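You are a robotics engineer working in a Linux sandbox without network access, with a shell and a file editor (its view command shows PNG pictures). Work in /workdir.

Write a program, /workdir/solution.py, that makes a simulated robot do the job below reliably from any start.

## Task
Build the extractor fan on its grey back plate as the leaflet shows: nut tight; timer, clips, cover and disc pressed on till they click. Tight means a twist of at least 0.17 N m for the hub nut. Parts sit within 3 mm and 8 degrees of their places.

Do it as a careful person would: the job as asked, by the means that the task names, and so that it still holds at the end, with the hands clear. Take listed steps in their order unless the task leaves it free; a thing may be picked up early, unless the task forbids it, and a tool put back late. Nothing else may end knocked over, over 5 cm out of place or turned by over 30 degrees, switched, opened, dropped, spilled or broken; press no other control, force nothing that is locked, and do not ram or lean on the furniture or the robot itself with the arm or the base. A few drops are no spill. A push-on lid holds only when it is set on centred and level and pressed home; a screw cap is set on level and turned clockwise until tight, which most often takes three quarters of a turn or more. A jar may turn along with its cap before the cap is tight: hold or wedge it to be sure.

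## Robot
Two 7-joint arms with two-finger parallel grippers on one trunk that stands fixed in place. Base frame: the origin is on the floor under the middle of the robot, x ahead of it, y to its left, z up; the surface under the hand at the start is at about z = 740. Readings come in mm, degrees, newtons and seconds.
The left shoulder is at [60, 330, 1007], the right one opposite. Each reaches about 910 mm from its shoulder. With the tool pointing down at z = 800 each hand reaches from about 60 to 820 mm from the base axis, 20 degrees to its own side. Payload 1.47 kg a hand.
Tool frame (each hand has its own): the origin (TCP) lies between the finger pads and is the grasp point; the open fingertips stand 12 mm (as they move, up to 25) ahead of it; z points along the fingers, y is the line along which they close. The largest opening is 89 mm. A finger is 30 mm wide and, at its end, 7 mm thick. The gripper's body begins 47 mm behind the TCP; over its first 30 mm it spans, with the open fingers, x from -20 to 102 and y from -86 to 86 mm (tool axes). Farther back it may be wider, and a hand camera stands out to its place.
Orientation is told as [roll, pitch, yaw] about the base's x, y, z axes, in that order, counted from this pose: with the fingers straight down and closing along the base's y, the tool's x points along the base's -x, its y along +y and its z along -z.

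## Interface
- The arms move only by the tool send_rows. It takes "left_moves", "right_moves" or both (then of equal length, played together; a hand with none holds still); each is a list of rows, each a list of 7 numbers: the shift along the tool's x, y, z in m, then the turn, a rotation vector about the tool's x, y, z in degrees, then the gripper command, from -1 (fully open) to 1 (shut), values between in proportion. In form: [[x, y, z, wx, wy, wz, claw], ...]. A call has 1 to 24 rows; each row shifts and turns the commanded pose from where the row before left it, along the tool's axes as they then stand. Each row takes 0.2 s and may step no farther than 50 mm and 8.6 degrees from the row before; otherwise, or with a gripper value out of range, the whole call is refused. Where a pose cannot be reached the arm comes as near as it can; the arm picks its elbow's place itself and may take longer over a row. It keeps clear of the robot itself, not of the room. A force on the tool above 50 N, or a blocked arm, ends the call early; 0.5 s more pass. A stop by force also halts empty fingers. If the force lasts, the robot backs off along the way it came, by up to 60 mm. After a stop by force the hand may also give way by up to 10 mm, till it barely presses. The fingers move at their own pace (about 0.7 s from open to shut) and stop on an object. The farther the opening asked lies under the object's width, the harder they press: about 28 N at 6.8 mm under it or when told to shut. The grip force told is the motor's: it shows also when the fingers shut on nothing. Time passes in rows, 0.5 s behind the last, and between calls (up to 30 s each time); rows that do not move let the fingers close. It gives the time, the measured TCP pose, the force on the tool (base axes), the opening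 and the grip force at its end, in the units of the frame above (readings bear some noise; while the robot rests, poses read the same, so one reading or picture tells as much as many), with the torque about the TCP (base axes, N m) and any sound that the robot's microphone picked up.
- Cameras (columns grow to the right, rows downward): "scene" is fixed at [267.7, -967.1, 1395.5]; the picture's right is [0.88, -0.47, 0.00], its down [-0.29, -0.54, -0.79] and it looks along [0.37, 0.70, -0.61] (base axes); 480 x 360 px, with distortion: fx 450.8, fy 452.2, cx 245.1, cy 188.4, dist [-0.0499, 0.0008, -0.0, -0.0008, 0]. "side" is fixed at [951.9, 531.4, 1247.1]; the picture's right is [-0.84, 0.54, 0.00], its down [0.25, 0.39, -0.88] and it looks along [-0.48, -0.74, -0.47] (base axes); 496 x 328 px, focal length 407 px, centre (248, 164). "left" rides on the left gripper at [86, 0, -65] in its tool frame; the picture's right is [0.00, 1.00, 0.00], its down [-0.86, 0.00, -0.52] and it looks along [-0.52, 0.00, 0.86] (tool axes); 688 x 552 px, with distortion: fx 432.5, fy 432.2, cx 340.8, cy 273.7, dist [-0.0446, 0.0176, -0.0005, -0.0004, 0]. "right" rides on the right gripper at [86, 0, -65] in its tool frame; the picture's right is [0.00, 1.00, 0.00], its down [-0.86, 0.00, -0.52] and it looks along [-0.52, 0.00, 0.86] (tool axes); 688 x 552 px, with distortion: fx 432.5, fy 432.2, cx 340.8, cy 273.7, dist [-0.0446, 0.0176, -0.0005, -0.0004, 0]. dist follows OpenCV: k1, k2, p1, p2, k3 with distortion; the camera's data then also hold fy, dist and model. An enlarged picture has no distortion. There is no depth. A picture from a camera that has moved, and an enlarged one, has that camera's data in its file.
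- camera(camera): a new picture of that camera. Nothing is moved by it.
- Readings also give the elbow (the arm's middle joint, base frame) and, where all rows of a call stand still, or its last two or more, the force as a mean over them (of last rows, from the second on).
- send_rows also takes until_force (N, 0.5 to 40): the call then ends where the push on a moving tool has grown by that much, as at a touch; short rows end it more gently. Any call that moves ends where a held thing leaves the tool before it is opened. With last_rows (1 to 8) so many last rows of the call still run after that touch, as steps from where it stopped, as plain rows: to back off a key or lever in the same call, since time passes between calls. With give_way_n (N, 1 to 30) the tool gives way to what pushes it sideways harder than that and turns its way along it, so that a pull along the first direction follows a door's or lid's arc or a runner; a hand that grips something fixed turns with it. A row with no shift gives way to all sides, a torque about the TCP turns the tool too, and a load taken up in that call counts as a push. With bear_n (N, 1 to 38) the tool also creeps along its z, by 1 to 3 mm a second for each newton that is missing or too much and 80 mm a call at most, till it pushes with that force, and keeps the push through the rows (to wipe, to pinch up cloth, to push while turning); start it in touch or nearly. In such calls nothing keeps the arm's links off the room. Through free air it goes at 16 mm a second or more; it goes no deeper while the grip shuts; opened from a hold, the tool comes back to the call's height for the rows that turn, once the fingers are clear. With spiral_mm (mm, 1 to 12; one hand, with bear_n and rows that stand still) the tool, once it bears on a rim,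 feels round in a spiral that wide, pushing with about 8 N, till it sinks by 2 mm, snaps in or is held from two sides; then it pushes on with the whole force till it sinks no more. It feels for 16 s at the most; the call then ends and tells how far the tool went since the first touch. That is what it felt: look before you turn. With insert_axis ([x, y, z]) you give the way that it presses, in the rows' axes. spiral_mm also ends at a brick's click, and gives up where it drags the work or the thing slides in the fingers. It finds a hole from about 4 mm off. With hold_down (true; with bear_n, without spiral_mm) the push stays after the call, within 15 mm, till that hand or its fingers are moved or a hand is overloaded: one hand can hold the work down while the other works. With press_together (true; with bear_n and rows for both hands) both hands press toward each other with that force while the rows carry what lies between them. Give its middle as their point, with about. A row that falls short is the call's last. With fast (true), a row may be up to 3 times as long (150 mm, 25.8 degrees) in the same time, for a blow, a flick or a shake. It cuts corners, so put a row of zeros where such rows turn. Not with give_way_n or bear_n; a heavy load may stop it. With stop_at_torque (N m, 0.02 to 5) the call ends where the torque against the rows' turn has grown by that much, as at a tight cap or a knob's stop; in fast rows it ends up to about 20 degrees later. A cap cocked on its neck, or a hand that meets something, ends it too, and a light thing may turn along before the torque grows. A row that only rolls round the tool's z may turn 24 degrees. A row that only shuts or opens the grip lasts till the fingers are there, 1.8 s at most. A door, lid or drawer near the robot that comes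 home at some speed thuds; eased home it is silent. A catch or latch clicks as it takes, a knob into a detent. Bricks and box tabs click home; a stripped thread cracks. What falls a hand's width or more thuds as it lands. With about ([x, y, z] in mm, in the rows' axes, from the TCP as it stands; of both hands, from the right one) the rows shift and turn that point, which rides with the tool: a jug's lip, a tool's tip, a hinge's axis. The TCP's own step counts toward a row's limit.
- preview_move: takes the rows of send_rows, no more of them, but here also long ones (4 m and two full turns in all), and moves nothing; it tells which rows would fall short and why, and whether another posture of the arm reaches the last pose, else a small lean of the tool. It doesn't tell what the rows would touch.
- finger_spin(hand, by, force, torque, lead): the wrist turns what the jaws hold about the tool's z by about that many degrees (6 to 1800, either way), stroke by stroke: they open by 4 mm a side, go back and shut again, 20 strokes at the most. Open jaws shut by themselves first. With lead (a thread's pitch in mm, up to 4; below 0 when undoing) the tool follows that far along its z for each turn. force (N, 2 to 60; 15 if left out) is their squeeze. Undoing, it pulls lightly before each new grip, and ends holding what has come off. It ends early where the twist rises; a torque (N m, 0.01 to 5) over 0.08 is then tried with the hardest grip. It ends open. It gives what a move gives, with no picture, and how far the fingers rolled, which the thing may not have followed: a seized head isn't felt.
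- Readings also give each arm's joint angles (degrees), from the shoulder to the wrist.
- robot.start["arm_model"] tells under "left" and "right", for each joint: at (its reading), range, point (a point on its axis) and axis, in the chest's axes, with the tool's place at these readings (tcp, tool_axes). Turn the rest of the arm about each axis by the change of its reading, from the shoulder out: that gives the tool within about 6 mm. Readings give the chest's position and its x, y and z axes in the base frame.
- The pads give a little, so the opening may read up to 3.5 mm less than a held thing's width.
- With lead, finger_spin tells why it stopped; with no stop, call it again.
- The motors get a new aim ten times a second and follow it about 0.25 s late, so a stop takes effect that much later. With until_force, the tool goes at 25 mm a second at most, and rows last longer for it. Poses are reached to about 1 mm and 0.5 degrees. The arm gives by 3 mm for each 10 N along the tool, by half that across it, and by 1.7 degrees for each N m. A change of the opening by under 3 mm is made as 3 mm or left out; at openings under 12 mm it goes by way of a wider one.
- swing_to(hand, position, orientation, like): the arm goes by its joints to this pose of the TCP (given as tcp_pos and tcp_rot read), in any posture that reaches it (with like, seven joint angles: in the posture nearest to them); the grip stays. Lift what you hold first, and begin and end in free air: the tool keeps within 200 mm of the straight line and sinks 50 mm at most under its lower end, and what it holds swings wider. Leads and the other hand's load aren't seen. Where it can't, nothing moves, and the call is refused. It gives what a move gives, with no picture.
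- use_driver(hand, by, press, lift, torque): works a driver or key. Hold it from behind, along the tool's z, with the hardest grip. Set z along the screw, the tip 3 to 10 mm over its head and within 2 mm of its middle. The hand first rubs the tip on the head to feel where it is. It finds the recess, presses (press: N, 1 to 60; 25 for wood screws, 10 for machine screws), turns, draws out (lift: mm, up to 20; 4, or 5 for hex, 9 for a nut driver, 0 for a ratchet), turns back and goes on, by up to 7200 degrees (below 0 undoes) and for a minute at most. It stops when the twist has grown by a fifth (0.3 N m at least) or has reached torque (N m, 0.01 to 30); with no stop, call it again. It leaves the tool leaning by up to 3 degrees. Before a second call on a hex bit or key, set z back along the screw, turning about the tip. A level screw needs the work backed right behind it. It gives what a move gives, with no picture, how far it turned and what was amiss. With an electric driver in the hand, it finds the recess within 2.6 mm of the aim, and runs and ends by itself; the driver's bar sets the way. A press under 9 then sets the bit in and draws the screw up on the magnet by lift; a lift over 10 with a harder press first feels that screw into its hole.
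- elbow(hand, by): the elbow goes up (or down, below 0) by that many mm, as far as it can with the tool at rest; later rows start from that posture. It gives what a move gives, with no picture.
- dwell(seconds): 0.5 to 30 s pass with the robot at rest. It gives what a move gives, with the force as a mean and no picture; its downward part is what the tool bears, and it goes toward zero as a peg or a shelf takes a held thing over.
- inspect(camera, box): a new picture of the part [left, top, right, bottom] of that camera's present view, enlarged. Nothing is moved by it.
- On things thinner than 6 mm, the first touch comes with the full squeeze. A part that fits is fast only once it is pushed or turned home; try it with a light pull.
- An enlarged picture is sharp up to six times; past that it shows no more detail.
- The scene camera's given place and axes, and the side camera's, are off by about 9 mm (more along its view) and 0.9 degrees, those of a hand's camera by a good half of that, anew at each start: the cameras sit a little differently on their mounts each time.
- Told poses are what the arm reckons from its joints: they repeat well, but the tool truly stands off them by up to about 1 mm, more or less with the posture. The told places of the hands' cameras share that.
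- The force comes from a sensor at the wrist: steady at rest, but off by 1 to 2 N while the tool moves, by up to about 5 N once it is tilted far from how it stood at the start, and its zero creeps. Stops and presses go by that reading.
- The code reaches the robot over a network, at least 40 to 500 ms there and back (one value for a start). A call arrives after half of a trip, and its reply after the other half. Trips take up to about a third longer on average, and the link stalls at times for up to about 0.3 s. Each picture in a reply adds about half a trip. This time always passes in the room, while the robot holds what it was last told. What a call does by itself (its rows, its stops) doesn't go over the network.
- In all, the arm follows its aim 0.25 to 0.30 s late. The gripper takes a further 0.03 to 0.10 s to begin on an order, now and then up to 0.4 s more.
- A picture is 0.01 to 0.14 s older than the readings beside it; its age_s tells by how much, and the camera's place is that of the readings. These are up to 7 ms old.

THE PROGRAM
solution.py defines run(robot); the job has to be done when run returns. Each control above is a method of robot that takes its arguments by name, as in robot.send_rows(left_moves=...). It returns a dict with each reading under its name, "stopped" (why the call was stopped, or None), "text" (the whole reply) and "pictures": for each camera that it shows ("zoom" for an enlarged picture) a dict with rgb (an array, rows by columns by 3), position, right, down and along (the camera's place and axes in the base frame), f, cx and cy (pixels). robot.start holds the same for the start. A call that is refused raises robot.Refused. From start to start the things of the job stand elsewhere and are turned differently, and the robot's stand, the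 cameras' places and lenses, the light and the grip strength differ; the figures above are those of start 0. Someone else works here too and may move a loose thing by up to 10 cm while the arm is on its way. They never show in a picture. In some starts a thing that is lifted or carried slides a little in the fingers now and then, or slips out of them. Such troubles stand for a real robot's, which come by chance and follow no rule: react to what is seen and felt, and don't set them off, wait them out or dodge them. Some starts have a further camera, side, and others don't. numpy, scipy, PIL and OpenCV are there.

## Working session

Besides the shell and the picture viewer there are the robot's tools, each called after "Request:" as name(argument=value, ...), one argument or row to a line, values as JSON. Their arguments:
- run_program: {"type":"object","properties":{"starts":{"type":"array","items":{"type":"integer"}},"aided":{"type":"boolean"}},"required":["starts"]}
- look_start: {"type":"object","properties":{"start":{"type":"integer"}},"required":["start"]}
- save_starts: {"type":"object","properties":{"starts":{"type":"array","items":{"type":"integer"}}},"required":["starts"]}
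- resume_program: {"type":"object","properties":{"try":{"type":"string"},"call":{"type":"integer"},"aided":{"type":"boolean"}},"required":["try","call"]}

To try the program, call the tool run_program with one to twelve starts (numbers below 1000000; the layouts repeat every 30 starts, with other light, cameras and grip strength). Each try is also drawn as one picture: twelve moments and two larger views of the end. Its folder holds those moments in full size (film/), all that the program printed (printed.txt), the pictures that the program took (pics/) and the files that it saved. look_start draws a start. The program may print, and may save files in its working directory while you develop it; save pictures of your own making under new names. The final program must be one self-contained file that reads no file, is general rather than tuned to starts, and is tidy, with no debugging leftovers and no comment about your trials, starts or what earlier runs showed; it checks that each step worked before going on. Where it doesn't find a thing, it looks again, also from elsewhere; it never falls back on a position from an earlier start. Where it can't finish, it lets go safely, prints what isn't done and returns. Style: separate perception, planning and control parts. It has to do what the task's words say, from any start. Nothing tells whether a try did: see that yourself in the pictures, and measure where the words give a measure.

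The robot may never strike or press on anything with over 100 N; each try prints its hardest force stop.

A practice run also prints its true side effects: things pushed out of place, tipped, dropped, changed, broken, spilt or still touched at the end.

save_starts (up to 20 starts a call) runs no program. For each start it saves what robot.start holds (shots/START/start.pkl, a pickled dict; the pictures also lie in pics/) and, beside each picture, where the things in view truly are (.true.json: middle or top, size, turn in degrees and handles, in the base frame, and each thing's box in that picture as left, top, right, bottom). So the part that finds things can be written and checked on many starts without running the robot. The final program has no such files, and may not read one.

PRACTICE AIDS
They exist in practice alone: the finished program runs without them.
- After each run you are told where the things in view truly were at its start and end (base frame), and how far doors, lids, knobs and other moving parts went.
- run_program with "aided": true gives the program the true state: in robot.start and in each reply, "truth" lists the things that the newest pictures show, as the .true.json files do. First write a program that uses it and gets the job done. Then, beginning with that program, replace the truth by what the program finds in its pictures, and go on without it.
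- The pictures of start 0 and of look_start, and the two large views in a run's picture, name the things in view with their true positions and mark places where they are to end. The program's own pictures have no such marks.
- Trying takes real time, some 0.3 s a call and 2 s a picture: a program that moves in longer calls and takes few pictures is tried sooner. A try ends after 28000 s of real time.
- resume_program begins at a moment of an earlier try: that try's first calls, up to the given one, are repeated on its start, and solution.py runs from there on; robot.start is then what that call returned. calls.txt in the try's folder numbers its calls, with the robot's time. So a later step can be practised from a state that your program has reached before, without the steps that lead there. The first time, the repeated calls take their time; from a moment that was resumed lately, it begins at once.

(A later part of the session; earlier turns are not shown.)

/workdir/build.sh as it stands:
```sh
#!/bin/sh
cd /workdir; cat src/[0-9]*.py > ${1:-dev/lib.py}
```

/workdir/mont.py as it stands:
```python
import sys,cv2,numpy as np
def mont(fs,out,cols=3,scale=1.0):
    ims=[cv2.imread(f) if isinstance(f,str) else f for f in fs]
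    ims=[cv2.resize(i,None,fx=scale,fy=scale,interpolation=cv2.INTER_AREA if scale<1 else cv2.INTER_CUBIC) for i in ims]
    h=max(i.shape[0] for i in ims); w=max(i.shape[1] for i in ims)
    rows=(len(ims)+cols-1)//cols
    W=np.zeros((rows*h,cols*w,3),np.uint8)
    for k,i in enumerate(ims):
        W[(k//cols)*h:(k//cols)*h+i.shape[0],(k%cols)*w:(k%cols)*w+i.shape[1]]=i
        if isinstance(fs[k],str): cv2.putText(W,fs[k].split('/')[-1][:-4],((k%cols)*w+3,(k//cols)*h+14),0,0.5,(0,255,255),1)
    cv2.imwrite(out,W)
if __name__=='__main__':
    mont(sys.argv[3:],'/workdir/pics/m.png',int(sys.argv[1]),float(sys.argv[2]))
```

```bash
cd /workdir; cat src/3_percept.py
```

```text
# ======================================================================================
# Perception
# ======================================================================================

NOMINAL_MOUNT = pose((86.4, 0, -64.8), (0, -31.13, 0)) @ pose(turn=(0, 0, 90))
LEAST_SCORE = 0.3


class View:
    """A hand camera's picture, freed of distortion, and the pose that it was taken from."""

    def __init__(self, picture, tool, gap, mount):
        self.rgb, self.tool, self.gap, self.camera = picture['rgb'], tool, gap, tool @ mount
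        self.focal, self.centre = picture['f'], np.array([picture['cx'], picture['cy']])
        self.size = self.rgb.shape[1::-1]
        if picture.get('dist') is not None:
            lens = np.array([[self.focal, 0, self.centre[0]], [0, picture['fy'], self.centre[1]], [0, 0, 1]])
            ideal = lens.copy()
            ideal[1, 1] = self.focal
            maps = cv2.initUndistortRectifyMap(lens, np.array(picture['dist'], float), None, ideal,
                                               self.size, cv2.CV_32FC1)
            self.rgb = cv2.remap(self.rgb, *maps, cv2.INTER_CUBIC, borderMode=cv2.BORDER_REPLICATE)
        self.tone = cv2.GaussianBlur(16 * np.sqrt(self.rgb.astype(np.float32) + 4), (0, 0), 0.9)

    @cached_property
    def tints(self):
        """The hue and the brightness of each pixel, counted from the table's wood."""
        red, green, blue = np.moveaxis(2 * np.log(self.tone / 16), 2, 0)
        tints = np.dstack([red - green, blue - green, green])
        wood = np.array([0.26, -0.43, 4.7])
        woody = tints[(abs(tints - wood) < (0.16, 0.15, 0.9)).all(axis=2)]
        return (tints - (np.median(woody, axis=0) if len(woody) > 5000 else wood)).astype(np.float32)

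    @cached_property
    def field(self):
        return edge_field(self.tone, 3.5, 1.2)

    @cached_property
    def unmasked(self):
        """1 where the picture shows the room, 0 where it shows the fingers."""
        mask = np.ones(self.size[::-1], np.float32)
        for box in finger_solids(self.gap).solids:
            corners = list(itertools.product(*((box.at[k] - box.half[k], box.at[k] + box.half[k]) for k in (0, 1)),
                                             (box.bottom, box.top)))
            hull = cv2.convexHull(self.project(carry(self.tool, corners))[0].astype(np.int32))
            cv2.fillConvexPoly(mask, hull, 0)
        return cv2.erode(mask, np.ones((7, 7)), borderValue=0)

    def plane_map(self, corner, z, step):
        """The homography from a level plane, in steps from a corner, to the picture."""
        plane = np.array([[step, 0, corner[0]], [0, step, corner[1]], [0, 0, z], [0, 0, 1]])
        lens = np.array([[self.focal, 0, self.centre[0]], [0, self.focal, self.centre[1]], [0, 0, 1]])
        return lens @ (inv(self.camera) @ plane)[:3]

    def project(self, points):
        """The pixels and depths of points in the base frame."""
        local = carry(inv(self.camera), points)
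        depths = np.maximum(local[..., 2], 1.0)
        return local[..., :2] / depths[..., None] * self.focal + self.centre, depths

    def shows(self, pixels, margin=4):
        return ((pixels > margin) & (pixels < np.subtract(self.size, margin + 1))).all(axis=-1)

    def hidden(self, points, others):
        """Which points lie behind the fingers or behind one of the other things."""
        hidden = np.zeros(len(points), bool)
        for shape, place in [(finger_solids(self.gap), self.tool)] + [(o.kind.shape, o.place) for o in others]:
            back = inv(place)
            hidden |= shape.hides(carry(back, points), carry(back, self.camera[:3, 3]))
        return hidden

    def edges(self, shape, place, others=None):
        """The visible edge points of a shape: base frame, pixel, normal in the picture, depth."""
        eye = carry(inv(place), self.camera[:3, 3])
        local, tangents = shape.edges_from(eye)
        points = carry(place, local)
        pixels, depths = self.project(points)
        ways = self.project(carry(place, local + 0.1 * tangents))[0] - pixels
        lengths = norm(ways, axis=1)
        keep = self.shows(pixels) & (lengths > 0.025 * self.focal / depths) & ~shape.hides(local, eye)
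        if others is not None:
            keep &= ~self.hidden(points, others)
        normals = ways[keep, ::-1] * (-1, 1) / lengths[keep, None]
        return points[keep], pixels[keep], normals, depths[keep]

    def nearest_edges(self, pixels, normals, reach):
        """Along each normal, the offset (pixels) and strength of the likeliest edge within reach."""
        steps = np.arange(-reach - 2, reach + 3, dtype=np.float32)
        lines = pixels[:, None] + normals[:, None] * steps[None, :, None]
        along = (normals[:, ::-1] * (-1, 1))[:, None]
        profiles = sum(sample(self.tone, lines + k * along) for k in (-1.2, 0, 1.2)) / 3
        slopes = norm(profiles[:, 2:] - profiles[:, :-2], axis=2) / 2
        before, middle, after, steps = slopes[:, :-2], slopes[:, 1:-1], slopes[:, 2:], steps[2:-2]
        peaks = np.where((middle >= after) & (middle > before), middle, 0)
        best = np.arange(len(pixels)), np.argmax(np.sqrt(peaks) * np.exp(-1.5 * (steps / reach) ** 2), axis=1)
        fine = 0.5 * (before - after)[best] / np.minimum((before - 2 * middle + after)[best], -1e-6)
        return steps[best[1]] + np.clip(fine, -1, 1), peaks[best]


def sample(image, pixels):
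    pixels = pixels.astype(np.float32)
    return cv2.remap(image, pixels[..., 0], pixels[..., 1], cv2.INTER_LINEAR, borderMode=cv2.BORDER_REPLICATE)


def fit_edges(shape, place, views, spread, reaches, others=None, pivot=(0, 0, 0)):
    """Moves a shape till its edges lie on those in the views. Gives the pose and its support (0 to 1).

    spread says how far the pose may be off, along and about its own axes through the pivot;
    reaches are the distances (mm) over which edges are sought, round by round.
    """
    spread = np.array(spread, float)
    free = spread > 0
    start, shift, support = place @ pose(pivot), np.zeros(6), 0.0
    for reach in reaches:
        rows, misses, weights, grains = [], [], [], []
        frame = start @ pose(shift[:3], shift[3:])
        for view in views:
            points, pixels, normals, depths = view.edges(shape, frame @ inv(pose(pivot)), others)
            if not len(points):
                continue
            grain = depths / view.focal
            offsets, strengths = view.nearest_edges(pixels, normals, max(2, round(reach / np.median(grain))))
            slant = ((pixels - view.centre) * normals).sum(axis=1) / view.focal
            pushes = np.c_[normals, -slant] @ view.camera[:3, :3].T @ frame[:3, :3]
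            rows.append(np.c_[pushes, np.radians(np.cross(carry(inv(frame), points), pushes))][:, free])
            misses.append(offsets * grain)
            weights.append(strengths ** 2 / (strengths ** 2 + 2.5 ** 2))
            grains.append(grain)
        if sum(map(len, rows)) < 12:
            return place, 0.0
        rows, misses, weights, grains = map(np.concatenate, (rows, misses, weights, grains))
        scale, step = np.maximum(0.6 * grains, reach / 4), np.zeros(free.sum())
        for _ in range(8):
            trust = weights / (1 + ((misses - rows @ step) / scale) ** 2) / (2 * scale) ** 2
            step = np.linalg.solve(rows.T @ (rows * trust[:, None]) + np.diag(spread[free] ** -2),
                                   rows.T @ (trust * misses) - shift[free] / spread[free] ** 2)
        shift[free] += step
        support = np.mean(weights * np.exp(-((misses - rows @ step) / np.maximum(grains, 0.3)) ** 2))
    return start @ pose(shift[:3], shift[3:]) @ inv(pose(pivot)), support


def edge_field(tone, faint, blur):
    """The direction of the edges in a picture, as a vector of twice their angle; long where they are plain."""
    across, down = (cv2.Sobel(tone, cv2.CV_32F, *order, scale=1 / 8) for order in ((1, 0), (0, 1)))
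    xx, yy, xy = (across ** 2).sum(axis=2), (down ** 2).sum(axis=2), (across * down).sum(axis=2)
    return cv2.GaussianBlur(np.dstack([xx - yy, 2 * xy]) / (xx + yy + faint ** 2)[..., None], (0, 0), blur)


def doubled(normals):
    return np.c_[normals[:, 0] ** 2 - normals[:, 1] ** 2, 2 * normals[:, 0] * normals[:, 1]]


def sweep(shape, places, shifts, view, field, others=None):
    """Of these poses, each moved by each of the shifts, the one whose edges agree best with the view's."""
    best, best_score = places[0], -1.0
    for place in places:
        points, _, normals, _ = view.edges(shape, place, others)
        if len(points) < 12:
            continue
        for some in np.array_split(shifts, len(shifts) // 4000 + 1):
            pixels = view.project(points + some[:, None])[0]
            scores = ((sample(field, pixels) * doubled(normals)).sum(axis=2) * view.shows(pixels)).mean(axis=1)
            if scores.max() > best_score:
                best, best_score = pose(some[scores.argmax()]) @ place, scores.max()
    return best


def grid(*axes):
    """All combinations of offsets; each axis is given as (half range, step)."""
    return np.array(list(itertools.product(*(np.arange(-(half // step), half // step + 1) * step
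                                             for half, step in axes))), float)


def find_mount(whole, enlarged):
    """How a camera truly sits on its hand, from the outline of the open fingers, and the support.

    The views come with the nominal mount.
    """
    fingers = finger_outline()
    shifts = grid((16, 1), (16, 1), (32, 2)) @ whole.camera[:3, :3].T
    place = sweep(fingers, [whole.tool], shifts, whole, edge_field(whole.tone, 9, 2.5))
    place, _ = fit_edges(fingers, place, [whole], (3, 3, 3, 1, 1, 1), (2, 1.5, 1))
    place, support = fit_edges(fingers, place, enlarged, (3, 3, 3, 1, 1, 1), (0.8, 0.5, 0.3, 0.3))
    return inv(place) @ whole.camera, support


def likeness(tints, colour):
    """How well each tint matches a colour, from 0 to 1."""
    matt, glossy, (dark, bright) = map(np.float32, colour)
    way = glossy - matt
    share = np.clip((tints[..., :2] - matt) @ way / max(way @ way, 1e-6), 0, 1)
    miss = (((tints[..., :2] - matt - share[..., None] * way) / np.float32((0.07, 0.11))) ** 2).sum(axis=-1)
    return np.exp(-miss - ((tints[..., 2] - np.clip(tints[..., 2], dark, bright)) / 0.15) ** 2)


def top_view(views, colour, z, region, step):
    """The edges and a colour in a level plane, as a mean over all views that show each spot."""
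    corner, size = region[0], tuple(((np.subtract(region[1], region[0])) / step).astype(int) + 1)
    sums = np.zeros(size[::-1] + (4,), np.float32)
    for view in views:
        homography = view.plane_map(corner, z, step)
        columns, rows = np.meshgrid(*map(np.arange, size), sparse=True)
        depths = homography[2, 0] * columns + homography[2, 1] * rows + homography[2, 2]
        shrink = step * view.focal / max(view.camera[2, 3] - z, 50) / 1.3

        def lay(image):
            if shrink > 1.2:
                image = cv2.GaussianBlur(image, (0, 0), 0.45 * shrink)
            return cv2.warpPerspective(image, homography, size, flags=cv2.INTER_LINEAR | cv2.WARP_INVERSE_MAP)

        seen = cv2.erode(lay(view.unmasked), np.ones((3, 3))) * ((depths > 20) & (depths < 750))
        if seen.any():
            layers = [edge_field(lay(view.tone), 4, 1.0), lay(likeness(view.tints, colour)), np.ones_like(seen)]
            sums += np.dstack(layers) * seen[..., None]
    return sums[..., :3] / np.maximum(sums[..., 3:], 1)


def face_template(kind, yaw, step):
    """What top_view is correlated with: the face's edges, and its colour against the rim round it."""
    rim = 4 + kind.size / 8
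    reach = int((kind.size + 2 * rim + norm(kind.face.at)) / step) + 1
    spots = np.stack(np.meshgrid(*[np.arange(-reach, reach + 1) * step] * 2), axis=-1)
    turn = upright(0, 0, 0, yaw)[:2, :2]
    distances = kind.face.level_distance(spots @ turn)
    within, around = distances < 0, (distances > rim / 3) & (distances < 2 * rim)
    template = np.zeros(distances.shape + (3,), np.float32)
    template[..., 2] = within / within.sum() - 0.6 * around / around.sum()
    level = (abs(kind.shape.points[:, 2] - kind.face.top) < 5.5) & (kind.shape.tangents[:, 2] == 0)
    columns, rows = (np.round(kind.shape.points[level, :2] @ turn.T / step).astype(int) + reach).T
    np.add.at(template[..., :2], (rows, columns), -doubled(kind.shape.tangents[level, :2] @ turn.T) / level.sum())
    return template


def proposals(views, kind, level, region, count):
    """The likeliest places in a region for things of a kind that stand upright at this level."""
    step = 2.5 if kind.size > 60 else 1.5 if kind.size > 14 else 1.0
    margin = 1.3 * kind.size
    region = np.add(region, [[-margin], [margin]])
    plane = top_view(views, kind.colour, level + kind.face.top, region, step)
    yaws = kind.yaws(np.degrees(2.2 * step / kind.size)) if len(kind.face.half) == 2 else [0.0]
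    if kind is LEAFLET:
        yaws = np.arange(-120, -60, 1.5)
    scores, best_yaws = np.full(plane.shape[:2], -9.0), np.zeros(plane.shape[:2])
    for yaw in yaws:
        template = face_template(kind, yaw, step)
        score = sum(cv2.filter2D(plane[..., k], -1, template[..., k], borderType=cv2.BORDER_CONSTANT)
                    for k in range(3))
        best_yaws[score > scores] = yaw
        scores = np.maximum(scores, score)
    border = int(margin / step)
    scores = np.pad(scores[border:-border, border:-border], border, constant_values=-9)
    places = []
    while len(places) < count and scores.max() > 0.25:
        row, column = np.unravel_index(scores.argmax(), scores.shape)
        places.append(upright(*(region[0] + step * np.array([column, row])), level, best_yaws[row, column]))
        cv2.circle(scores, (int(column), int(row)), int(min(kind.size + 6, 40) / step), -9, -1)
    return places


def face_colour(view, kind, place, others=()):
    """How well the picture has the kind's colour where its face would be; None if that is out of sight."""
    spots = grid(*[(kind.size, kind.size / 5)] * 2) + kind.face.at
    spots = spots[(kind.face.level_distance(spots) < -1) & (norm(spots - kind.face.at, axis=1) >= kind.face.bore)]
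    points = carry(place, np.c_[spots, np.full(len(spots), kind.face.top)])
    pixels = view.project(points)[0]
    pixels = pixels[view.shows(pixels) & ~view.hidden(points, others)]
    if len(pixels) < 0.3 * len(points):
        return None
    return likeness(sample(view.tints, pixels[:, None]), kind.colour).mean()


def wood_around(view, kind, place, others):
    """How much of the ground round a thing looks like the table's top."""
    local = (kind.radius + 9) * heading(np.arange(0, 360, 10)).T
    local = np.c_[local, np.zeros(len(local))]
    points = carry(place, local)
    pixels = view.project(points)[0]
    pixels = pixels[view.shows(pixels) & ~view.hidden(points, others + [Thing(kind, place)])]
    return likeness(sample(view.tints, pixels[:, None]), WOOD).mean() if len(pixels) else 0.0


def examine(views, kind, place, others, span=5):
    """Fits a kind near a place. Its score tells how well edges and colour agree."""
    views = [view for view in views if face_colour(view, kind, place, others) is not None]
    if not views:
        return Thing(kind, place, 0.0)
    best = max(views, key=lambda view: len(view.edges(kind.shape, place, others)[0])
               / np.sqrt(norm(view.camera[:3, 3] - place[:3, 3])))
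    if len(kind.face.half) == 1:
        turns = kind.yaws(4)
    else:
        turns = np.arange(-2, 3) * np.degrees(1.5 / kind.size)
        turns = np.r_[turns, turns + 180] if kind.name == PLATE.name else turns
    place = sweep(kind.shape, [place @ upright(0, 0, 0, turn) for turn in turns], grid((span, 1), (span, 1), (0, 1)),
                  best, best.field, others)
    place, support = fit_edges(kind.shape, place, views, (3, 3, 0.4, 0, 0, 3 if kind.period else 0),
                               (2.5, 1.5, 1.0), others)
    colour = max(face_colour(view, kind, place, others) or 0.0 for view in views)
    ground = 1.0
    if kind.size < 60 and abs(place[2, 3] - TABLE_Z) < 2:
        ground = max(wood_around(view, kind, place, others) for view in views)
    return Thing(kind, place, support * min(1.0, colour / 0.55) * min(1.0, ground / 0.5))


def overlap(first, second):
    """Whether the middle of either thing lies within the other."""
    return any(min(a.kind.shape.clearances(carry(inv(a.place), b.place[:3, 3] + (0, 0, 1)))) < 0
               for a, b in ((first, second), (second, first)))


def find_things(views, wanted, region, known, level=TABLE_Z):
    """Finds the wanted things (kind: number) in a region, besides the known ones. Large things go first."""
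    found = []
    for large in (True, False):
        others = known + found
        candidates = [examine(views, kind, place, others)
                      for kind, number in wanted.items() if (kind.size > 60) == large
                      for place in proposals(views, kind, level, region, number + 3)]
        for thing in sorted(candidates, key=lambda candidate: -candidate.score):
            if (thing.score > LEAST_SCORE and sum(other.kind is thing.kind for other in found) < wanted[thing.kind]
                    and not any(overlap(thing, other) for other in known + found)):
                found.append(thing)
    return found


def refit(thing, views, others, span):
    """A known thing as new views show it, within a span of where it was."""
    kind = thing.kind
    turns = np.arange(-4, 5) * 1.5 / np.radians(max(kind.size, 40)) if kind.period else [0]
    place = sweep(kind.shape, [thing.place @ upright(0, 0, 0, turn) for turn in turns],
                  grid((span, 0.6), (span, 0.6), (0, 1)), views[0], views[0].field, others)
    place, support = fit_edges(kind.shape, place, views, (2, 2, 0.5, 0, 0, 2 if kind.period else 0),
                               (1.2, 0.8, 0.5, 0.4), others)
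    return Thing(kind, place, support)


def refit_held(thing, views, pivot):
    """A thing in the fingers as new views show it. It may have slid, turned or swung between the pads."""
    kind, view = thing.kind, views[0]

    def fit(start, swing):
        spread = (1.5, 1.5, 0.8, swing, swing, 1.5 if kind.period else 0)
        return Thing(kind, *fit_edges(kind.shape, start, views, spread, (1.2, 0.8, 0.5, 0.3, 0.3), [], pivot))

    hinge = pose(carry(thing.place, pivot), turn_of(view.tool))
    shifts = (grid((4, 0.7), (0.7, 0.7), (4.5, 1.5)) + (0, 0, 3)) @ view.tool[:3, :3].T
    best = fit(thing.place, 0.5)
    for most_swing in (0, 12):
        turns = grid((0, 1), (most_swing, 3), (9 if kind.period else 0, 1))
        places = [hinge @ pose(turn=turn) @ inv(hinge) @ thing.place for turn in turns]
        other = fit(sweep(kind.shape, places, shifts, view, view.field, []), 0.5 + most_swing / 8)
        if other.score > best.score + 0.05:
            best = other
    return best


class Table:
    """Where the table's top shows bare."""
    REGION = ((170, -780), (930, 560))
    STEP = 4

    def __init__(self, views):
        bare = top_view(views, WOOD, TABLE_Z, self.REGION, self.STEP)[..., 2]
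        bare = cv2.morphologyEx((bare > 0.3).astype(np.uint8), cv2.MORPH_CLOSE, np.ones((11, 11)))
        self.room = self.STEP * cv2.distanceTransform(np.pad(bare, 1), cv2.DIST_L2, 5)[1:-1, 1:-1]

    def free_spots(self, kind, things):
        """Spots where a thing of this kind has room to stand and to be taken."""
        rows, columns = np.nonzero(self.room[::5, ::5] > kind.radius + 20)
        spots = np.c_[np.c_[columns, rows] * 5 * self.STEP + self.REGION[0], np.full(len(rows), TABLE_Z)]
        room = np.full(len(spots), np.inf)
        for thing in things:
            local = carry(inv(thing.place), spots)
            for solid in thing.kind.shape.solids:
                room = np.minimum(room, solid.level_distance(local) - kind.radius - min(solid.top, 90) * 0.6)
        return spots[room >= min(35, np.percentile(room, 90)), :2] if len(spots) else []
```

```bash
cd /workdir; ./sm.sh 028 | fold -w 230; cat show.sh sl.sh resume.sh
```

```text
## /workdir/runs/028_start11 
 cal0.96 cal0.98 | capac: d12.3 d-0.6 | timer: d6.3 d5.0 snap@22 p-0.4 | shutt: refit-shut0.03 MOVED !!the shutter has been moved!! | shutt: d-0.1 | mount: d21.4 | mount: d24.2 | mount: d-0.1 | motor: d0.2 refit-back0.45 | clip: d
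1.6 snap@23 p-0.8 | clip: d2.2 snap@23 p-1.2 | clip: fetch-left-t0 d1.3 snap@22 p-1.7 | impel: d-0.3 | nut: d6.7 T0.26 turned2161.27 T0.35 | cover: d1.8 snap@24 p-0.2 | disc: d1.0 snap@24 p-1.6
## /workdir/runs/028_start13 Stopped: the mount is nowhere to be seen. Not done: mount, mount, mount, motor, clip, clip, clip, impeller, nut, cover, disc 
 cal0.99 cal0.97 | capac: d0.1 | timer: d5.4 snap@18 p0.1 | shutt: fetch-left-t0 d-0.1 | mount: held[-3.03, -0.08, 2.51, -0.07, -0.04, 0.0, 0.75] d23.5 seated0.31 p21.4 !!the mount is not on its seat!!
## /workdir/runs/028_start2 
 cal0.99 cal0.98 | capac: d0.3 | timer: fetch-left-t0 d6.0 d5.5 snap@26 p-0.8 | shutt: d-0.5 | mount: d-0.4 | mount: d21.4 | mount: d22.1 | motor: d0.3 | clip: d1.7 snap@16 p-0.8 | clip: d1.9 snap@20 p-1.5 | clip: d1.5 snap@25 p-1
.5 | impel: fetch-left-t0 d-0.2 | nut: d7.1 T0.40 turned2162.61 T0.39 | cover: d1.4 snap@29 p-0.6 | disc: d1.4 snap@33 p-1.6
## /workdir/runs/028_start5 Stopped: the clip does not go into its place. Not done: clip, impeller, nut, cover, disc 
 cal0.98 cal0.99 | capac: d0.7 | timer: d6.9 d5.4 snap stops so far: 1, the@-0 STOP( in row 3 (right hand): the force on the tool passed its limit at 50 N (the read) p0.1 | shutt: d-0.7 | mount: LEFT !!the mount has slipped out of
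 the fingers!! | mount: refit-moun0.43 MOVED d26.0 held[0.08, 0.02, -0.12, -0.01, -0.04, 0.0, 0.49] d26.0 held[-0.06, -0.18, 0.11, -0.07, -0.1, 0.0, 0.49] d25.7 !!the mount does not go into its place!! | mount: refit-moun0.42 MOVE
D held[-0.39, -0.09, -0.62, 0.03, -0.15, 0.0, 0.49] d26.1 held[-0.02, 0.24, -0.01, 0.05, -0.0, -0.0, 0.46] d26.3 held[0.13, -0.09, -0.27, 0.06, -0.02, -0.0, 0.46] d26.4 !!the mount does not go into its place!! | mount: refit-moun0
.43 MOVED held[-2.63, -0.19, 0.94, -0.01, -0.18, -0.0, 0.45] d24.0 seated0.20 p-1.5 | mount: refit-back0.46 d23.0 | mount: !!the fingers missed the mount!! | mount: refit-moun0.05 MOVED !!the mount has been moved!! | mount: d22.0 
| motor: LEFT held[-1.0, -0.25, 7.16, 0.29, -0.01, -4.12, 0.26] !!the motor sits askew in the fingers!! | motor: d-0.1 | clip: d1.7 snap stops so far: 1, the@25 p-1.1 | clip: d2.2 snap stops so far: 2, the@2 STOP( in row 3 (right 
hand): the force on the tool passed its limit at 51 N (the read) p-0.5 | clip: LEFT !!the clip has slipped out of the fingers!! | clip: refit-clip0.34 MOVED held[1.71, -0.01, 0.43, -0.02, -0.18, -0.0, 0.55] d10.0 d9.8 d9.4 d9.3 d9
.1 d9.1 !!the clip does not go into its place!! | clip: refit-clip0.41 MOVED d9.7 d9.5 d8.8 d8.8 d9.2 d9.1 !!the clip does not go into its place!! | clip: refit-clip0.37 MOVED d9.3 d9.4 d9.3 d9.3 d9.2 d9.1 !!the clip does not go i
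nto its place!! | clip: refit-clip0.41 MOVED d9.8 d9.8 d9.7 d9.7 d9.1 d9.0 !!the clip does not go into its place!! | clip: refit-clip0.34 MOVED d9.9 d9.8 d9.6 d9.5 d9.6 d9.6 !!the clip does not go into its place!!
## /workdir/runs/028_start7 
 cal0.99 cal0.99 | capac: d11.9 d-0.9 | timer: d6.6 d5.6 snap@20 p-0.2 | shutt: d-0.3 | mount: d-0.2 | mount: d-0.0 | mount: d23.1 | motor: refit-back0.43 d0.1 | clip: d1.9 snap@21 p-1.1 | clip: d2.1 snap@30 p-1.4 | clip: d2.3 sna
p@19 p-1.3 | impel: d-0.3 | nut: d7.0 T0.32 turned2159.09 T0.29 | cover: d1.3 snap@25 p-1.1 | disc: d1.2 snap@19 p-1.4
## /workdir/runs/028_start9 
 cal0.99 cal0.98 | capac: d-0.6 | timer: refit-back0.46 d5.8 snap stops so far: 1, the@1 STOP( in row 2 (right hand): the force on the tool passed its limit at 50 N (the read) p-0.2 | shutt: d-0.3 | mount: d21.8 | mount: d22.6 | m
ount: fetch-left-t0 d23.5 refit-back0.43 | motor: fetch-left-t0 refit-back0.44 d0.8 | clip: d1.7 snap stops so far: 1, the@21 p-1.1 | clip: held[1.14, -0.04, -1.25, -0.02, 0.48, -0.0, 0.76] d2.4 snap stops so far: 1, the@19 p-1.1 
| clip: d1.3 snap stops so far: 1, the@24 p-1.3 | impel: refit-back0.45 d0.4 | nut: d7.1 T0.27 turned2155.05 T0.30 | cover: d1.5 snap stops so far: 1, the@19 p-0.5 | disc: d0.7 snap stops so far: 1, the@29 p-1.7
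#!/bin/sh
# show.sh RUN FROM [lines]: the log from a step on, shortened
sed -n "/===== $2/,\$p" /workdir/runs/$1/log.txt | sed 's/stopped in row \([0-9]*\) ([a-z]* hand): the force on the tool changed by as much as was asked[^"]*/TOUCH\1/; s/  */ /g; s/\[ /[/g' | grep -v '^keep' | cut -c1-${4:-260} | head -${3:-100}
#!/bin/sh
sed 's/stopped in row \([0-9]*\) ([a-z]* hand): the \([a-z]*\)[^"]*\(heard: .*\)/STOP\1 \2 \3/; s/stopped in row \([0-9]*\) ([a-z]* hand): the \([a-z]*\).*/STOP\1 \2/; s/  */ /g; s/\[ /[/g; s/ j \[[^]]*\]//' | grep -v '^keep' | cut -c1-${1:-170}
#!/bin/sh
# resume.sh RUN TAG [experiment.py]: solution.py that goes on from a saved state
cd /workdir; ./build.sh solution.py
python3 - "$1" "$2" <<'P'
import sys,base64,zlib,pickle
b=open(f'runs/{sys.argv[1]}/s_{sys.argv[2]}.pkl','rb').read()
open('solution.py','a').write('\nRESUME = %r\n'%base64.b64encode(zlib.compress(b)).decode())
print('call',pickle.loads(b)['n'])
P
[ -n "$3" ] && cat "$3" >> solution.py
true
```

```bash
cd /workdir; ls runs/028_start5 | grep -v pkl | tr '\n' ' '; ./show.sh 028_start5 mount 150 400 | ./sl.sh 170 | awk 'NR<=75'
```

```text
calls.txt film film.png k001_survey_cover.jpg k002_refit_capacitor.jpg k003_held_capacitor.jpg k004_refit_plate.jpg k005_refit_plate.jpg k006_seated_capacitor.jpg k007_refit_timer.jpg k008_held_timer.jpg k009_refit_plate.jpg k010_refit_plate.jpg k011_seated_timer.jpg k012_refit_shutter.jpg k013_held_shutter.jpg k014_refit_plate.jpg k015_refit_plate.jpg k016_seated_shutter.jpg k017_refit_mount.jpg k018_search_mount.jpg k019_refit_mount.jpg k020_held_mount.jpg k021_refit_plate.jpg k022_held_mount.jpg k023_refit_plate.jpg k024_held_mount.jpg k025_refit_plate.jpg k026_refit_mount.jpg k027_held_mount.jpg k028_refit_plate.jpg k029_held_mount.jpg k030_refit_plate.jpg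 k031_held_mount.jpg k032_refit_plate.jpg k033_refit_mount.jpg k034_held_mount.jpg k035_refit_plate.jpg k036_refit_plate.jpg k037_seated_mount.jpg k038_refit_mount.jpg k039_held_mount.jpg k040_refit_plate.jpg k041_refit_plate.jpg k042_seated_mount.jpg k043_refit_mount.jpg k044_refit_mount.jpg k045_refit_mount.jpg k046_held_mount.jpg k047_refit_plate.jpg k048_refit_plate.jpg k049_seated_mount.jpg k050_refit_motor.jpg k051_held_motor.jpg k052_refit_motor.jpg k053_held_motor.jpg k054_refit_plate.jpg k055_refit_plate.jpg k056_seated_motor.jpg k057_refit_clip.jpg k058_held_clip.jpg k059_refit_plate.jpg k060_refit_plate.jpg k061_seated_clip.jpg k062_refit_clip.jpg k063_held_clip.jpg k064_refit_plate.jpg k065_refit_plate.jpg k066_seated_clip.jpg k067_refit_clip.jpg k068_search_clip.jpg k069_refit_clip.jpg k070_held_clip.jpg k071_refit_plate.jpg k072_held_clip.jpg k073_refit_plate.jpg k074_held_clip.jpg k075_refit_plate.jpg k076_refit_clip.jpg k077_held_clip.jpg k078_refit_plate.jpg k079_held_clip.jpg k080_refit_plate.jpg k081_held_clip.jpg k082_refit_plate.jpg k083_refit_clip.jpg k084_held_clip.jpg k085_refit_plate.jpg k086_held_clip.jpg k087_refit_plate.jpg k088_held_clip.jpg k089_refit_plate.jpg k090_refit_clip.jpg k091_held_clip.jpg k092_refit_plate.jpg k093_held_clip.jpg k094_refit_plate.jpg k095_held_clip.jpg k096_refit_plate.jpg k097_refit_clip.jpg k098_held_clip.jpg k099_refit_plate.jpg k100_held_clip.jpg k101_refit_plate.jpg k102_held_clip.jpg k103_refit_plate.jpg log.txt pics printed.txt solution.py ===== mount
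state 3 103
grasp mount 2.1 [-0. -0. 27.73 -173.87 -46.59 -0. ] 285
 . 218.7 r [375.6 -377.7 822.3] [0.2 0. -150.1] F [0.3 0.2 0.3] T 0.01 g 28.0 0.1 stops so far: 1, the hardest at 50 N
 . 220.1 r [375.7 -377.8 822.3] [0.2 0. -150.1] F [0.4 0.3 0.2] T 0.0 g 28.0 0.0 stops so far: 1, the hardest at 50 N
refit mount [-1.1 -1.74 0.31 0. 0. 0. ] 0.89
 . 223.0 r [374.9 -379.3 794.3] [-0.2 0.1 -150. ] F [0.3 0.3 0.4] T -0.01 g 28.0 0.1 stops so far: 1, the hardest at 50 N
 . 225.1 r [375.2 -379.2 768.1] [-0.3 0.1 -150.1] F [0.4 0.4 0.4] T 0.01 g 28.0 0.1 stops so far: 1, the hardest at 50 N
at grasp [-0.14 0.01 -0.11 0.3 0.1 0.1 ]
 . 227.4 r [375.1 -379.2 768.2] [-0.2 0.2 -150.1] F [0.4 0.2 0.4] T 0.0 g 13.6 7.7 stops so far: 1, the hardest at 50 N
 . 229.0 r [375.3 -379.6 793. ] [-0.2 0.2 -150.1] F [0.5 0.1 -0.2] T 0.0 g 13.6 7.9 stops so far: 1, the hardest at 50 N
 . 230.8 r [379.1 -364.2 813.5] [-0.1 0.3 -158.7] F [0.3 0. 0.3] T 0.0 g 10.5 0.0 stops so far: 1, the hardest at 50 N STOP5 held
TROUBLE the mount has slipped out of the fingers
 . 234.6 r [339.2 -360.3 1009.3] [0. 31. 173.9] F [0.7 0.6 0.8] T -0.05 g 88.9 0.1 stops so far: 1, the hardest at 50 N
 . 236.1 r [339.3 -360.2 1009.3] [0. 31. 174.] F [0.7 0.6 0.8] T -0.04 g 88.9 0.1 stops so far: 1, the hardest at 50 N
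===== mount
state 3 115
grasp mount 2.04 [0. -0. 27.73 -166.3 68.88 0. ] 0
 . 240.9 r [347.5 -420.7 822.4] [-0.1 0. 135. ] F [0.4 0.3 0.4] T 0.0 g 27.6 0.0 stops so far: 1, the hardest at 50 N
 . 242.3 r [347.3 -420.5 822.5] [-0.1 0. 135.1] F [0.4 0.1 0.3] T 0.0 g 27.6 0.0 stops so far: 1, the hardest at 50 N
refit mount [-5.88 -0.9 -0.04 0. 0. 0. ] 0.43
moved mount [342.4 -422.23 740.06 0. 0. 0. ] 0.45
 . 245.4 r [342.3 -422. 794.8] [-0.1 0. 135.1] F [0.5 0.2 0.3] T 0.01 g 27.6 0.1 stops so far: 1, the hardest at 50 N
 . 247.7 r [342.3 -421.7 768. ] [-0.1 0. 135.1] F [0.5 0.4 0.4] T 0.0 g 27.6 0.0 stops so far: 1, the hardest at 50 N
at grasp [-0.45 -0.3 -0.21 0.1 -0. -0.1 ]
 . 249.2 r [342.3 -421.7 768.2] [-0.1 0. 135.1] F [0.5 0.3 0.4] T 0.01 g 13.3 7.7 stops so far: 1, the hardest at 50 N
 . 250.7 r [342. -421.9 793.7] [-0.1 0.1 135.1] F [0.4 0.3 0.3] T 0.0 g 13.3 7.1 stops so far: 1, the hardest at 50 N
 . 254.3 r [409.3 -248.1 815.7] [-0.1 -0.1 134.5] F [0.3 0.2 0.1] T 0.0 g 13.3 7.5 stops so far: 1, the hardest at 50 N
 . 255.7 r [409.1 -248.5 815.7] [-0.1 -0.1 134.5] F [0.3 0.2 0.1] T 0.01 g 13.3 6.6 stops so far: 1, the hardest at 50 N
held mount [-0.98 -0.14 -0.45 -0.01 0.02 -0. ] 0.51
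refit back plate [0.24 0.07 -0.46 0. 0. 0.09] 0.52
guide [-0.13 0.04 -0.2 0. 0. 0.15] 0.54
state overmount 127
 . 259.0 r [409.4 -249.5 801. ] [-0.1 -0.1 134.5] F [0.4 0.3 0.2] T 0.0 g 13.3 7.6 stops so far: 1, the hardest at 50 N
over seat [0.25 0.1 28.96 0.05 0.07 -0.2 ]
 . 260.6 r [409.3 -250.1 798. ] [-0.1 -0.1 134.4] F [0.5 0.1 0.2] T 0.01 g 13.3 7.7 stops so far: 1, the hardest at 50 N TOUCH3
down [0.15 -0.5 25.96 0.05 0.07 -0.3 ]
 . 262.4 r [409.2 -249.6 815. ] [-0.1 -0.1 134.5] F [0.4 0.2 0.3] T -0.01 g 13.3 6.9 stops so far: 1, the hardest at 50 N
 . 263.8 r [409.2 -249.7 814.9] [-0.1 -0.1 134.5] F [0.3 0.3 0.3] T -0.01 g 13.3 7.6 stops so far: 1, the hardest at 50 N
held mount [0.08 0.02 -0.12 -0.01 -0.04 0. ] 0.49
refit back plate [0.49 -0.16 0.18 0. 0. -0.01] 0.52
guide [-0.04 0.01 -0.12 0. 0. 0.08] 0.54
state overmount 133
 . 266.9 r [409.7 -249.3 801.2] [-0.1 -0.1 135. ] F [0.4 0.2 0.1] T -0.01 g 13.3 7.5 stops so far: 1, the hardest at 50 N
over seat [-0.01 0.48 29.02 0.08 0.1 0.38]
 . 268.6 r [410.1 -249.1 798.2] [-0.1 -0.1 134.9] F [0.4 0.4 0.3] T 0.0 g 13.3 7.3 stops so far: 1, the hardest at 50 N TOUCH4
down [0.39 0.69 26.02 0.08 0.1 0.28]
 . 270.3 r [409.1 -250.5 815.3] [0.2 0.2 134.5] F [0.4 0.3 0.3] T 0.0 g 13.3 6.9 stops so far: 1, the hardest at 50 N
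 . 271.7 r [409. -250.5 815.2] [0.2 0.2 134.5] F [0.5 0.4 0.4] T 0.0 g 13.3 7.2 stops so far: 1, the hardest at 50 N
held mount [-0.06 -0.18 0.11 -0.07 -0.1 0. ] 0.49
refit back plate [0.05 0.22 -0.15 0. 0. 0.02] 0.52
guide [-0.02 0.04 -0.16 0. 0. 0.08] 0.54
state overmount 139
 . 274.9 r [409.4 -249.6 800.9] [-0.3 0.1 134.4] F [0.6 0.3 0.4] T 0.0 g 13.3 7.2 stops so far: 1, the hardest at 50 N
over seat [-0.21 0.09 28.8 0.1 -0.06 -0.24]
 . 276.5 r [409.3 -249.7 797.8] [-0.3 0.1 134.4] F [-0.3 -0.3 2.6] T 0.0 g 13.3 7.3 stops so far: 1, the hardest at 50 N TOUCH3
down [-0.31 -0.01 25.7 0.1 -0.06 -0.24]
TROUBLE the mount does not go into its place
 . 280.3 r [343.7 -423.7 788.5] [0. 0.3 135.2] F [0.2 0.5 0.2] T 0.0 g 13.3 7.6 stops so far: 1, the hardest at 50 N
 . 282.8 r [342.7 -422.3 767.8] [-0.2 0.3 135.2] F [0.7 0.1 0.7] T -0.01 g 13.3 7.6 stops so far: 1, the hardest at 50 N TOUCH7
 . 284.4 r [342.7 -422.3 767.6] [-0.2 0.3 135.2] F [0.6 0.2 0.4] T -0.01 g 24.1 0.0 stops so far: 1, the hardest at 50 N
 . 286.2 r [342.8 -422.5 822.9] [-0.2 0.3 135.2] F [0.5 0. 0.2] T -0.02 g 24.1 0.1 stops so far: 1, the hardest at 50 N
===== mount
state 3 145
grasp mount 2.03 [0. -0. 27.73 -166.3 68.88 0. ] 0
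 . 288.1 r [343. -422.5 822.7] [-0.1 -0.2 135.2] F [0.6 0.1 0.3] T -0.01 g 28.0 0.1 stops so far: 1, the hardest at 50 N
 . 289.5 r [342.9 -422.5 822.7] [-0.1 -0.2 135.2] F [0.4 0.1 0.3] T -0.01 g 28.0 0.2 stops so far: 1, the hardest at 50 N
refit mount [0.02 -0.97 -0.01 0. 0. 0. ] 0.42
moved mount [342.76 -422.6 739.96 0. 0. 0. ] 0.43
 . 292.5 r [342.8 -422.5 794.3] [-0.1 -0.2 135.2] F [0.7 0.3 0.5] T 0.0 g 28.0 0.2 stops so far: 1, the hardest at 50 N
 . 294.8 r [342.8 -422.6 766.8] [0. -0.3 135.2] F [0.7 0.2 0.6] T 0.0 g 28.0 0.0 stops so far: 1, the hardest at 50 N
at grasp [0.03 -0.03 0.89 -0. -0.3 -0.2 ]
 . 297.1 r [343.1 -422.7 767.2] [-0.1 -0.2 134.7] F [0.7 0.3 0.4] T 0.0 g 13.3 7.6 stops so far: 1, the hardest at 50 N
 . 298.7 r [342.6 -422.4 792.4] [-0.1 -0.2 134.7] F [0.4 0.5 0.3] T -0.01 g 13.3 6.9 stops so far: 1, the hardest at 50 N
 . 302.1 r [409.6 -249.5 814.6] [0.1 -0.2 134. ] F [0.6 0.4 0.3] T 0.0 g 13.3 7.0 stops so far: 1, the hardest at 50 N
```

```bash
cd /workdir; python3 mont.py 2 0.7 runs/028_start5/k018_search_mount.jpg runs/028_start5/k019_refit_mount.jpg runs/028_start5/k020_held_mount.jpg runs/028_start5/k034_held_mount.jpg runs/028_start5/k037_seated_mount.jpg runs/028_start5/k070_held_clip.jpg
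```

```text
(no output)
```

View /workdir/pics/m.png

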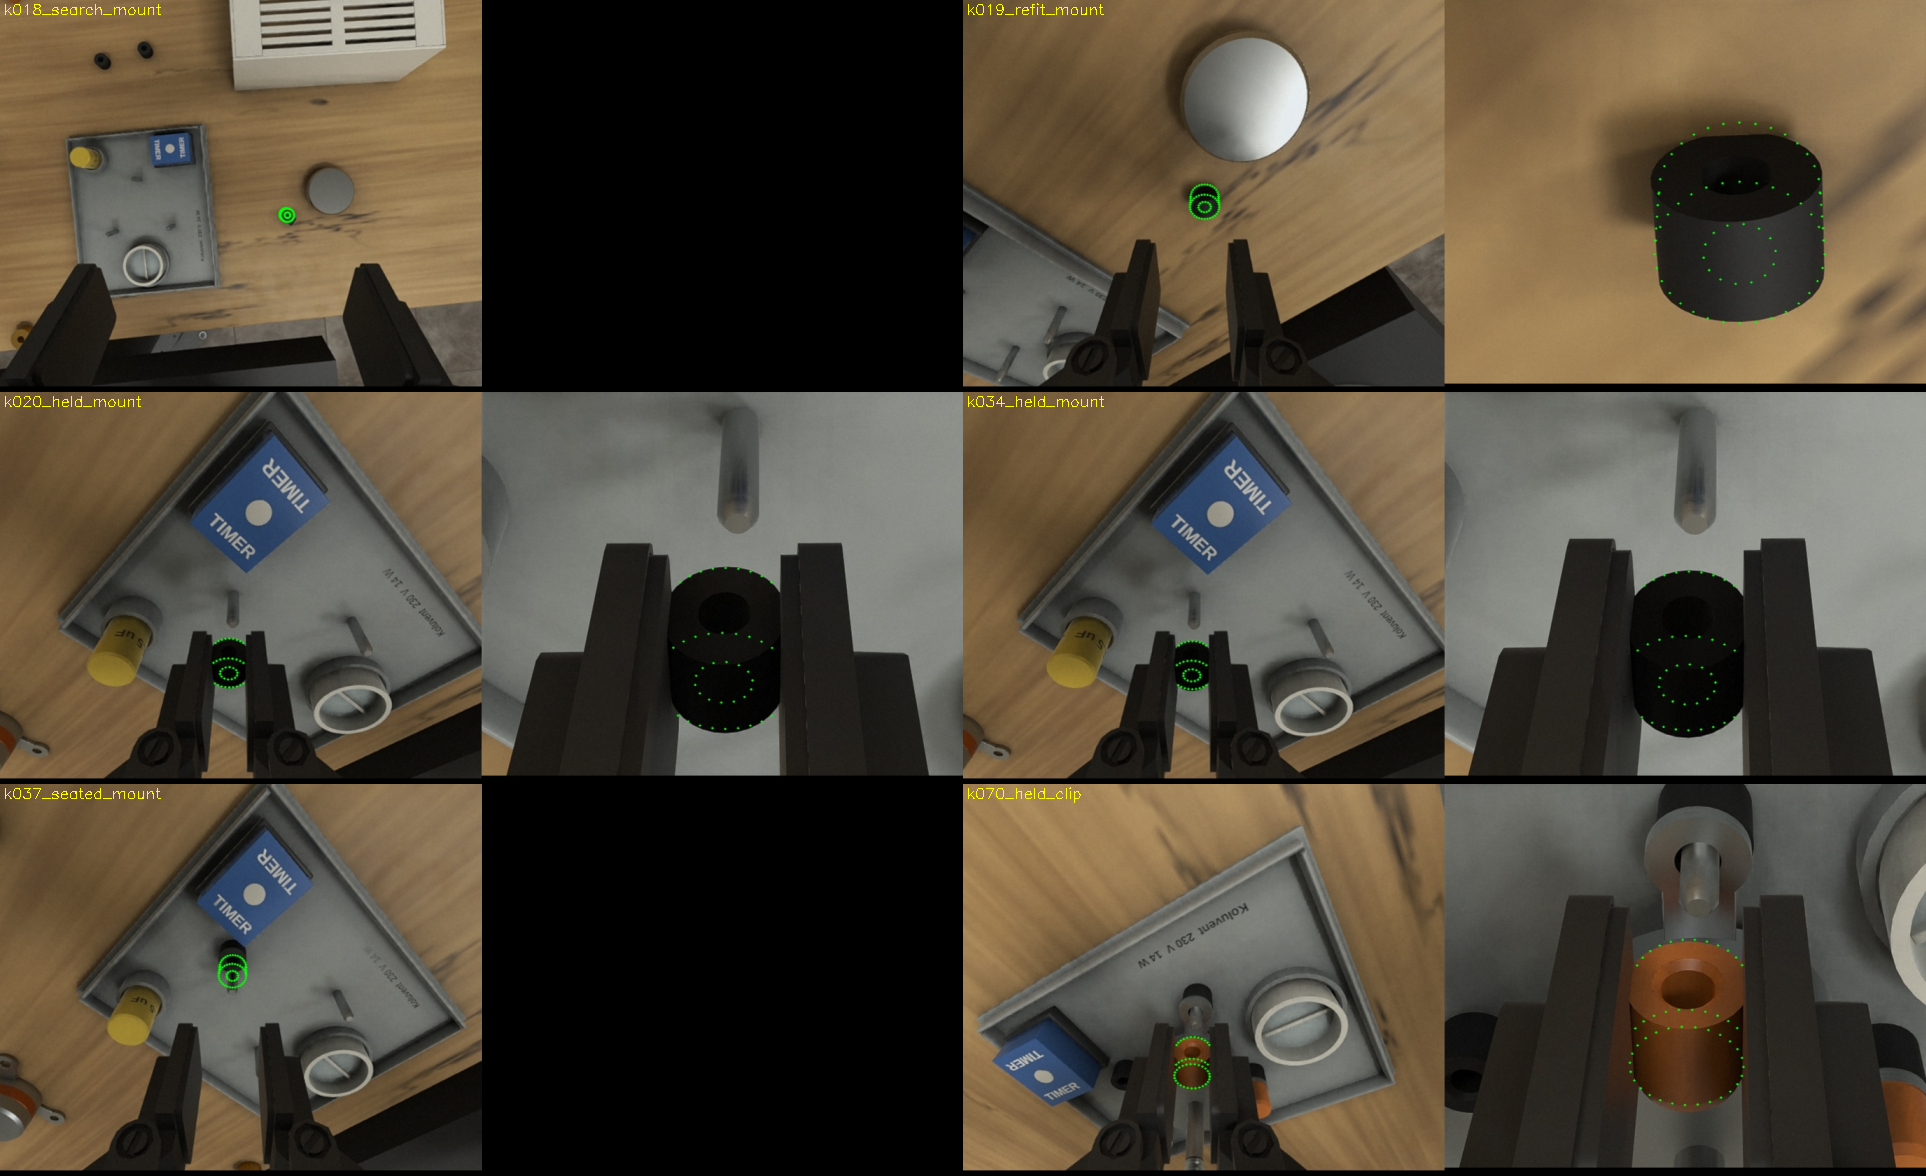

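```bash
cd /workdir; ./show.sh 028_start13 mount 32 400 | ./sl.sh 150; ls runs/028_start13 | grep jpg | tr '\n' ' '; for r in 028_start5 026_start10; do echo "## $r"; grep -B3 "left the tool" runs/$r/log.txt | sed 's/stops so far: [0-9], the hardest at [0-9]* N//' | ./sl.sh 130; done
```

```text
===== mount
state 3 112
grasp mount 1.97 [0. -0. 27.73 -180. -0. -0. ] 300
 . 219.5 r [470. -217.7 823.8] [-0.3 0. 180. ] F [0. -0.7 0.2] T 0.0 g 27.5 0.2
 . 220.8 r [469.8 -217.8 823.8] [-0.3 0. 179.9] F [0. -0.7 0.1] T 0.0 g 27.5 0.0
refit mount [-0.62 -0.11 0.12 0. 0. 0. ] 0.88
 . 222.9 r [468.8 -217.7 794.5] [0.1 -0.2 179.9] F [0.2 -0.5 0.2] T 0.0 g 27.5 0.1
 . 225.0 r [468.7 -217.9 768.3] [0.1 -0.2 179.9] F [-0.1 -0.5 0.3] T 0.0 g 27.5 0.0
at grasp [-0.39 0.24 0.34 -0.1 -0.2 0.1 ]
 . 226.5 r [468.9 -217.8 768.4] [0.1 -0.2 179.9] F [-0.3 -0.4 0.2] T 0.0 g 13.6 7.9
 . 227.9 r [468.5 -218.1 793.1] [0.1 -0.2 179.9] F [-0.1 -0.5 0.3] T -0.01 g 13.6 7.3
 . 230.4 r [351.1 -192.7 814.6] [0. -0.1 -149.1] F [0.1 -0.7 0.3] T 0.0 g 13.6 7.5
 . 231.7 r [351.5 -192.8 814.7] [0. -0.1 -149.2] F [0. -0.5 0.3] T 0.0 g 13.6 8.2
held mount [-3.03 -0.08 2.51 -0.07 -0.04 0. ] 0.75
refit back plate [0.19 0.1 0.14 0. 0. -0.05] 0.55
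guide [0.04 0.1 -0.01 0. 0. -0.19] 0.58
state overmount 124
 . 234.2 r [353.7 -191.1 803.7] [0. -0.1 -149.3] F [0.1 -0.8 0.3] T 0.0 g 13.6 8.1
over seat [0.19 -0.26 29.06 0.03 -0.06 0.09]
 . 235.7 r [354. -191.1 798.1] [0. -0.1 -149.2] F [0. -0.4 0.6] T 0.0 g 13.6 7.8 TOUCH4
down [0.45 -0.42 23.46 0.03 -0.06 0.19]
 . 238.1 r [354.9 -190.2 791.3] [-0.1 0.2 -149.3] F [-1.3 -1.4 12. ] T 0.0 g 15.0 12.2
slid [1.84 -0.05 16.65 0.13 -0.36 0.09]
 . 239.9 r [354.5 -190.3 791.2] [0. 0. -149.3] F [0. -0.6 0.3] T -0.01 g 24.5 0.1
 . 241.5 r [353. -191.4 841.2] [0. 0. -149.3] F [0. -0.6 -0.1] T -0.01 g 24.5 0.0
 . 242.8 r [353.2 -191.1 841. ] [0. 0. -149.3] F [0. -0.5 0.1] T -0.01 g 24.5 0.1
refit back plate [-0.02 0.07 -0.2 0. 0. -0.06] 0.52
seated [-0.32 0.17 0.04 0. 0. -0. ] 0.31
 . 245.3 r [351.2 -192.6 812.8] [0. 0. -149.3] F [0.1 -0.5 0.2] T 0.0 g 8.8 0.0
 . 246.6 r [351. -192.4 811.1] [0. 0. -149.3] F [0. -0.5 0.4] T 0.0 g 8.8 0.1
 . 248.4 r [351.5 -192. 802.3] [0. 0. -149.3] F [0. -0.6 1. ] T 0.0 g 8.8 0.0 TOUCH5
 . 249.8 r [351.5 -191.8 801.9] [0.2 0.2 -149.3] F [0.6 -0.1 6.1] T 0.0 g 9.2 0.0
k001_survey_leaflet.jpg k002_refit_capacitor.jpg k003_held_capacitor.jpg k004_refit_plate.jpg k005_refit_plate.jpg k006_seated_capacitor.jpg k007_refit_timer.jpg k008_held_timer.jpg k009_refit_plate.jpg k010_refit_plate.jpg k011_seated_timer.jpg k012_refit_shutter.jpg k013_refit_shutter.jpg k014_held_shutter.jpg k015_refit_plate.jpg k016_refit_plate.jpg k017_seated_shutter.jpg k018_refit_mount.jpg k019_held_mount.jpg k020_refit_plate.jpg k021_refit_plate.jpg k022_seated_mount.jpg k023_search_.jpg k024_search_.jpg k025_search_.jpg k026_search_.jpg k027_search_.jpg k028_search_.jpg ## 028_start5
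at grasp [-0.14 0.01 -0.11 0.3 0.1 0.1 ]
 . 227.4 r [375.1 -379.2 768.2] [-0.2 0.2 -150.1] F [0.4 0.2 0.4] T 0.0 g 13.6 7.7 
 . 229.0 r [375.3 -379.6 793. ] [-0.2 0.2 -150.1] F [0.5 0.1 -0.2] T 0.0 g 13.6 7.9 
 . 230.8 r [379.1 -364.2 813.5] [-0.1 0.3 -158.7] F [0.3 0. 0.3] T 0.0 g 10.5 0.0 STOP5 held
--
 . 477.6 r [459.3 -25.5 772.5] [0.2 -0.1 -121.9] F [1. 0.3 -0.3] T -0.01 g 60.5 0.0 
at grasp [-0.03 -0.34 0.31 -0.2 -0.1 0.12]
 . 479.6 r [459.7 -25.9 773.2] [-0.2 -0.1 -121.6] F [1.2 0.3 -0.4] T -0.02 g 47.6 27.7 
 . 481.2 r [459.5 -25.8 797.9] [-0.1 0.1 -121.6] F [0.9 0.5 -0.4] T 0.0 g 8.8 3.0 STOP3 held
--
at grasp [-0.37 0.45 0.03 -0.3 0.1 0.1 ]
 . 635.3 r [393.6 104. 769. ] [-0.1 0. -135.1] F [0.7 0.4 0.5] T -0.01 g 14.3 27.4 
 . 636.9 r [394. 104. 794.2] [-0.1 -0.1 -135.1] F [0.9 0.1 -0.1] T -0.02 g 14.3 28.2 
 . 640.8 r [361.1 -182.1 864.3] [0. 0.1 -120. ] F [1. 0.3 -0.2] T 0.0 g 0.0 22.6 STOP15 held
## 026_start10
at grasp [0.74 0.43 0.14 0.1 -0.1 0.2 ]
 . 773.4 r [345.2 -405.3 766.4] [0.3 0.1 149.9] F [0.1 -0.2 0.6] T -0.01 g 56.0 28.0
 . 774.5 r [344.5 -404.7 791.6] [0.3 0.1 149.9] F [0.1 -0.4 0.6] T -0.01 g 56.0 27.7
 . 776.6 r [347.8 -359. 888.8] [0.4 0.3 162.7] F [0.4 -0.4 1. ] T -0.01 g 0.0 22.4 heard: thud STOP7 held
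```

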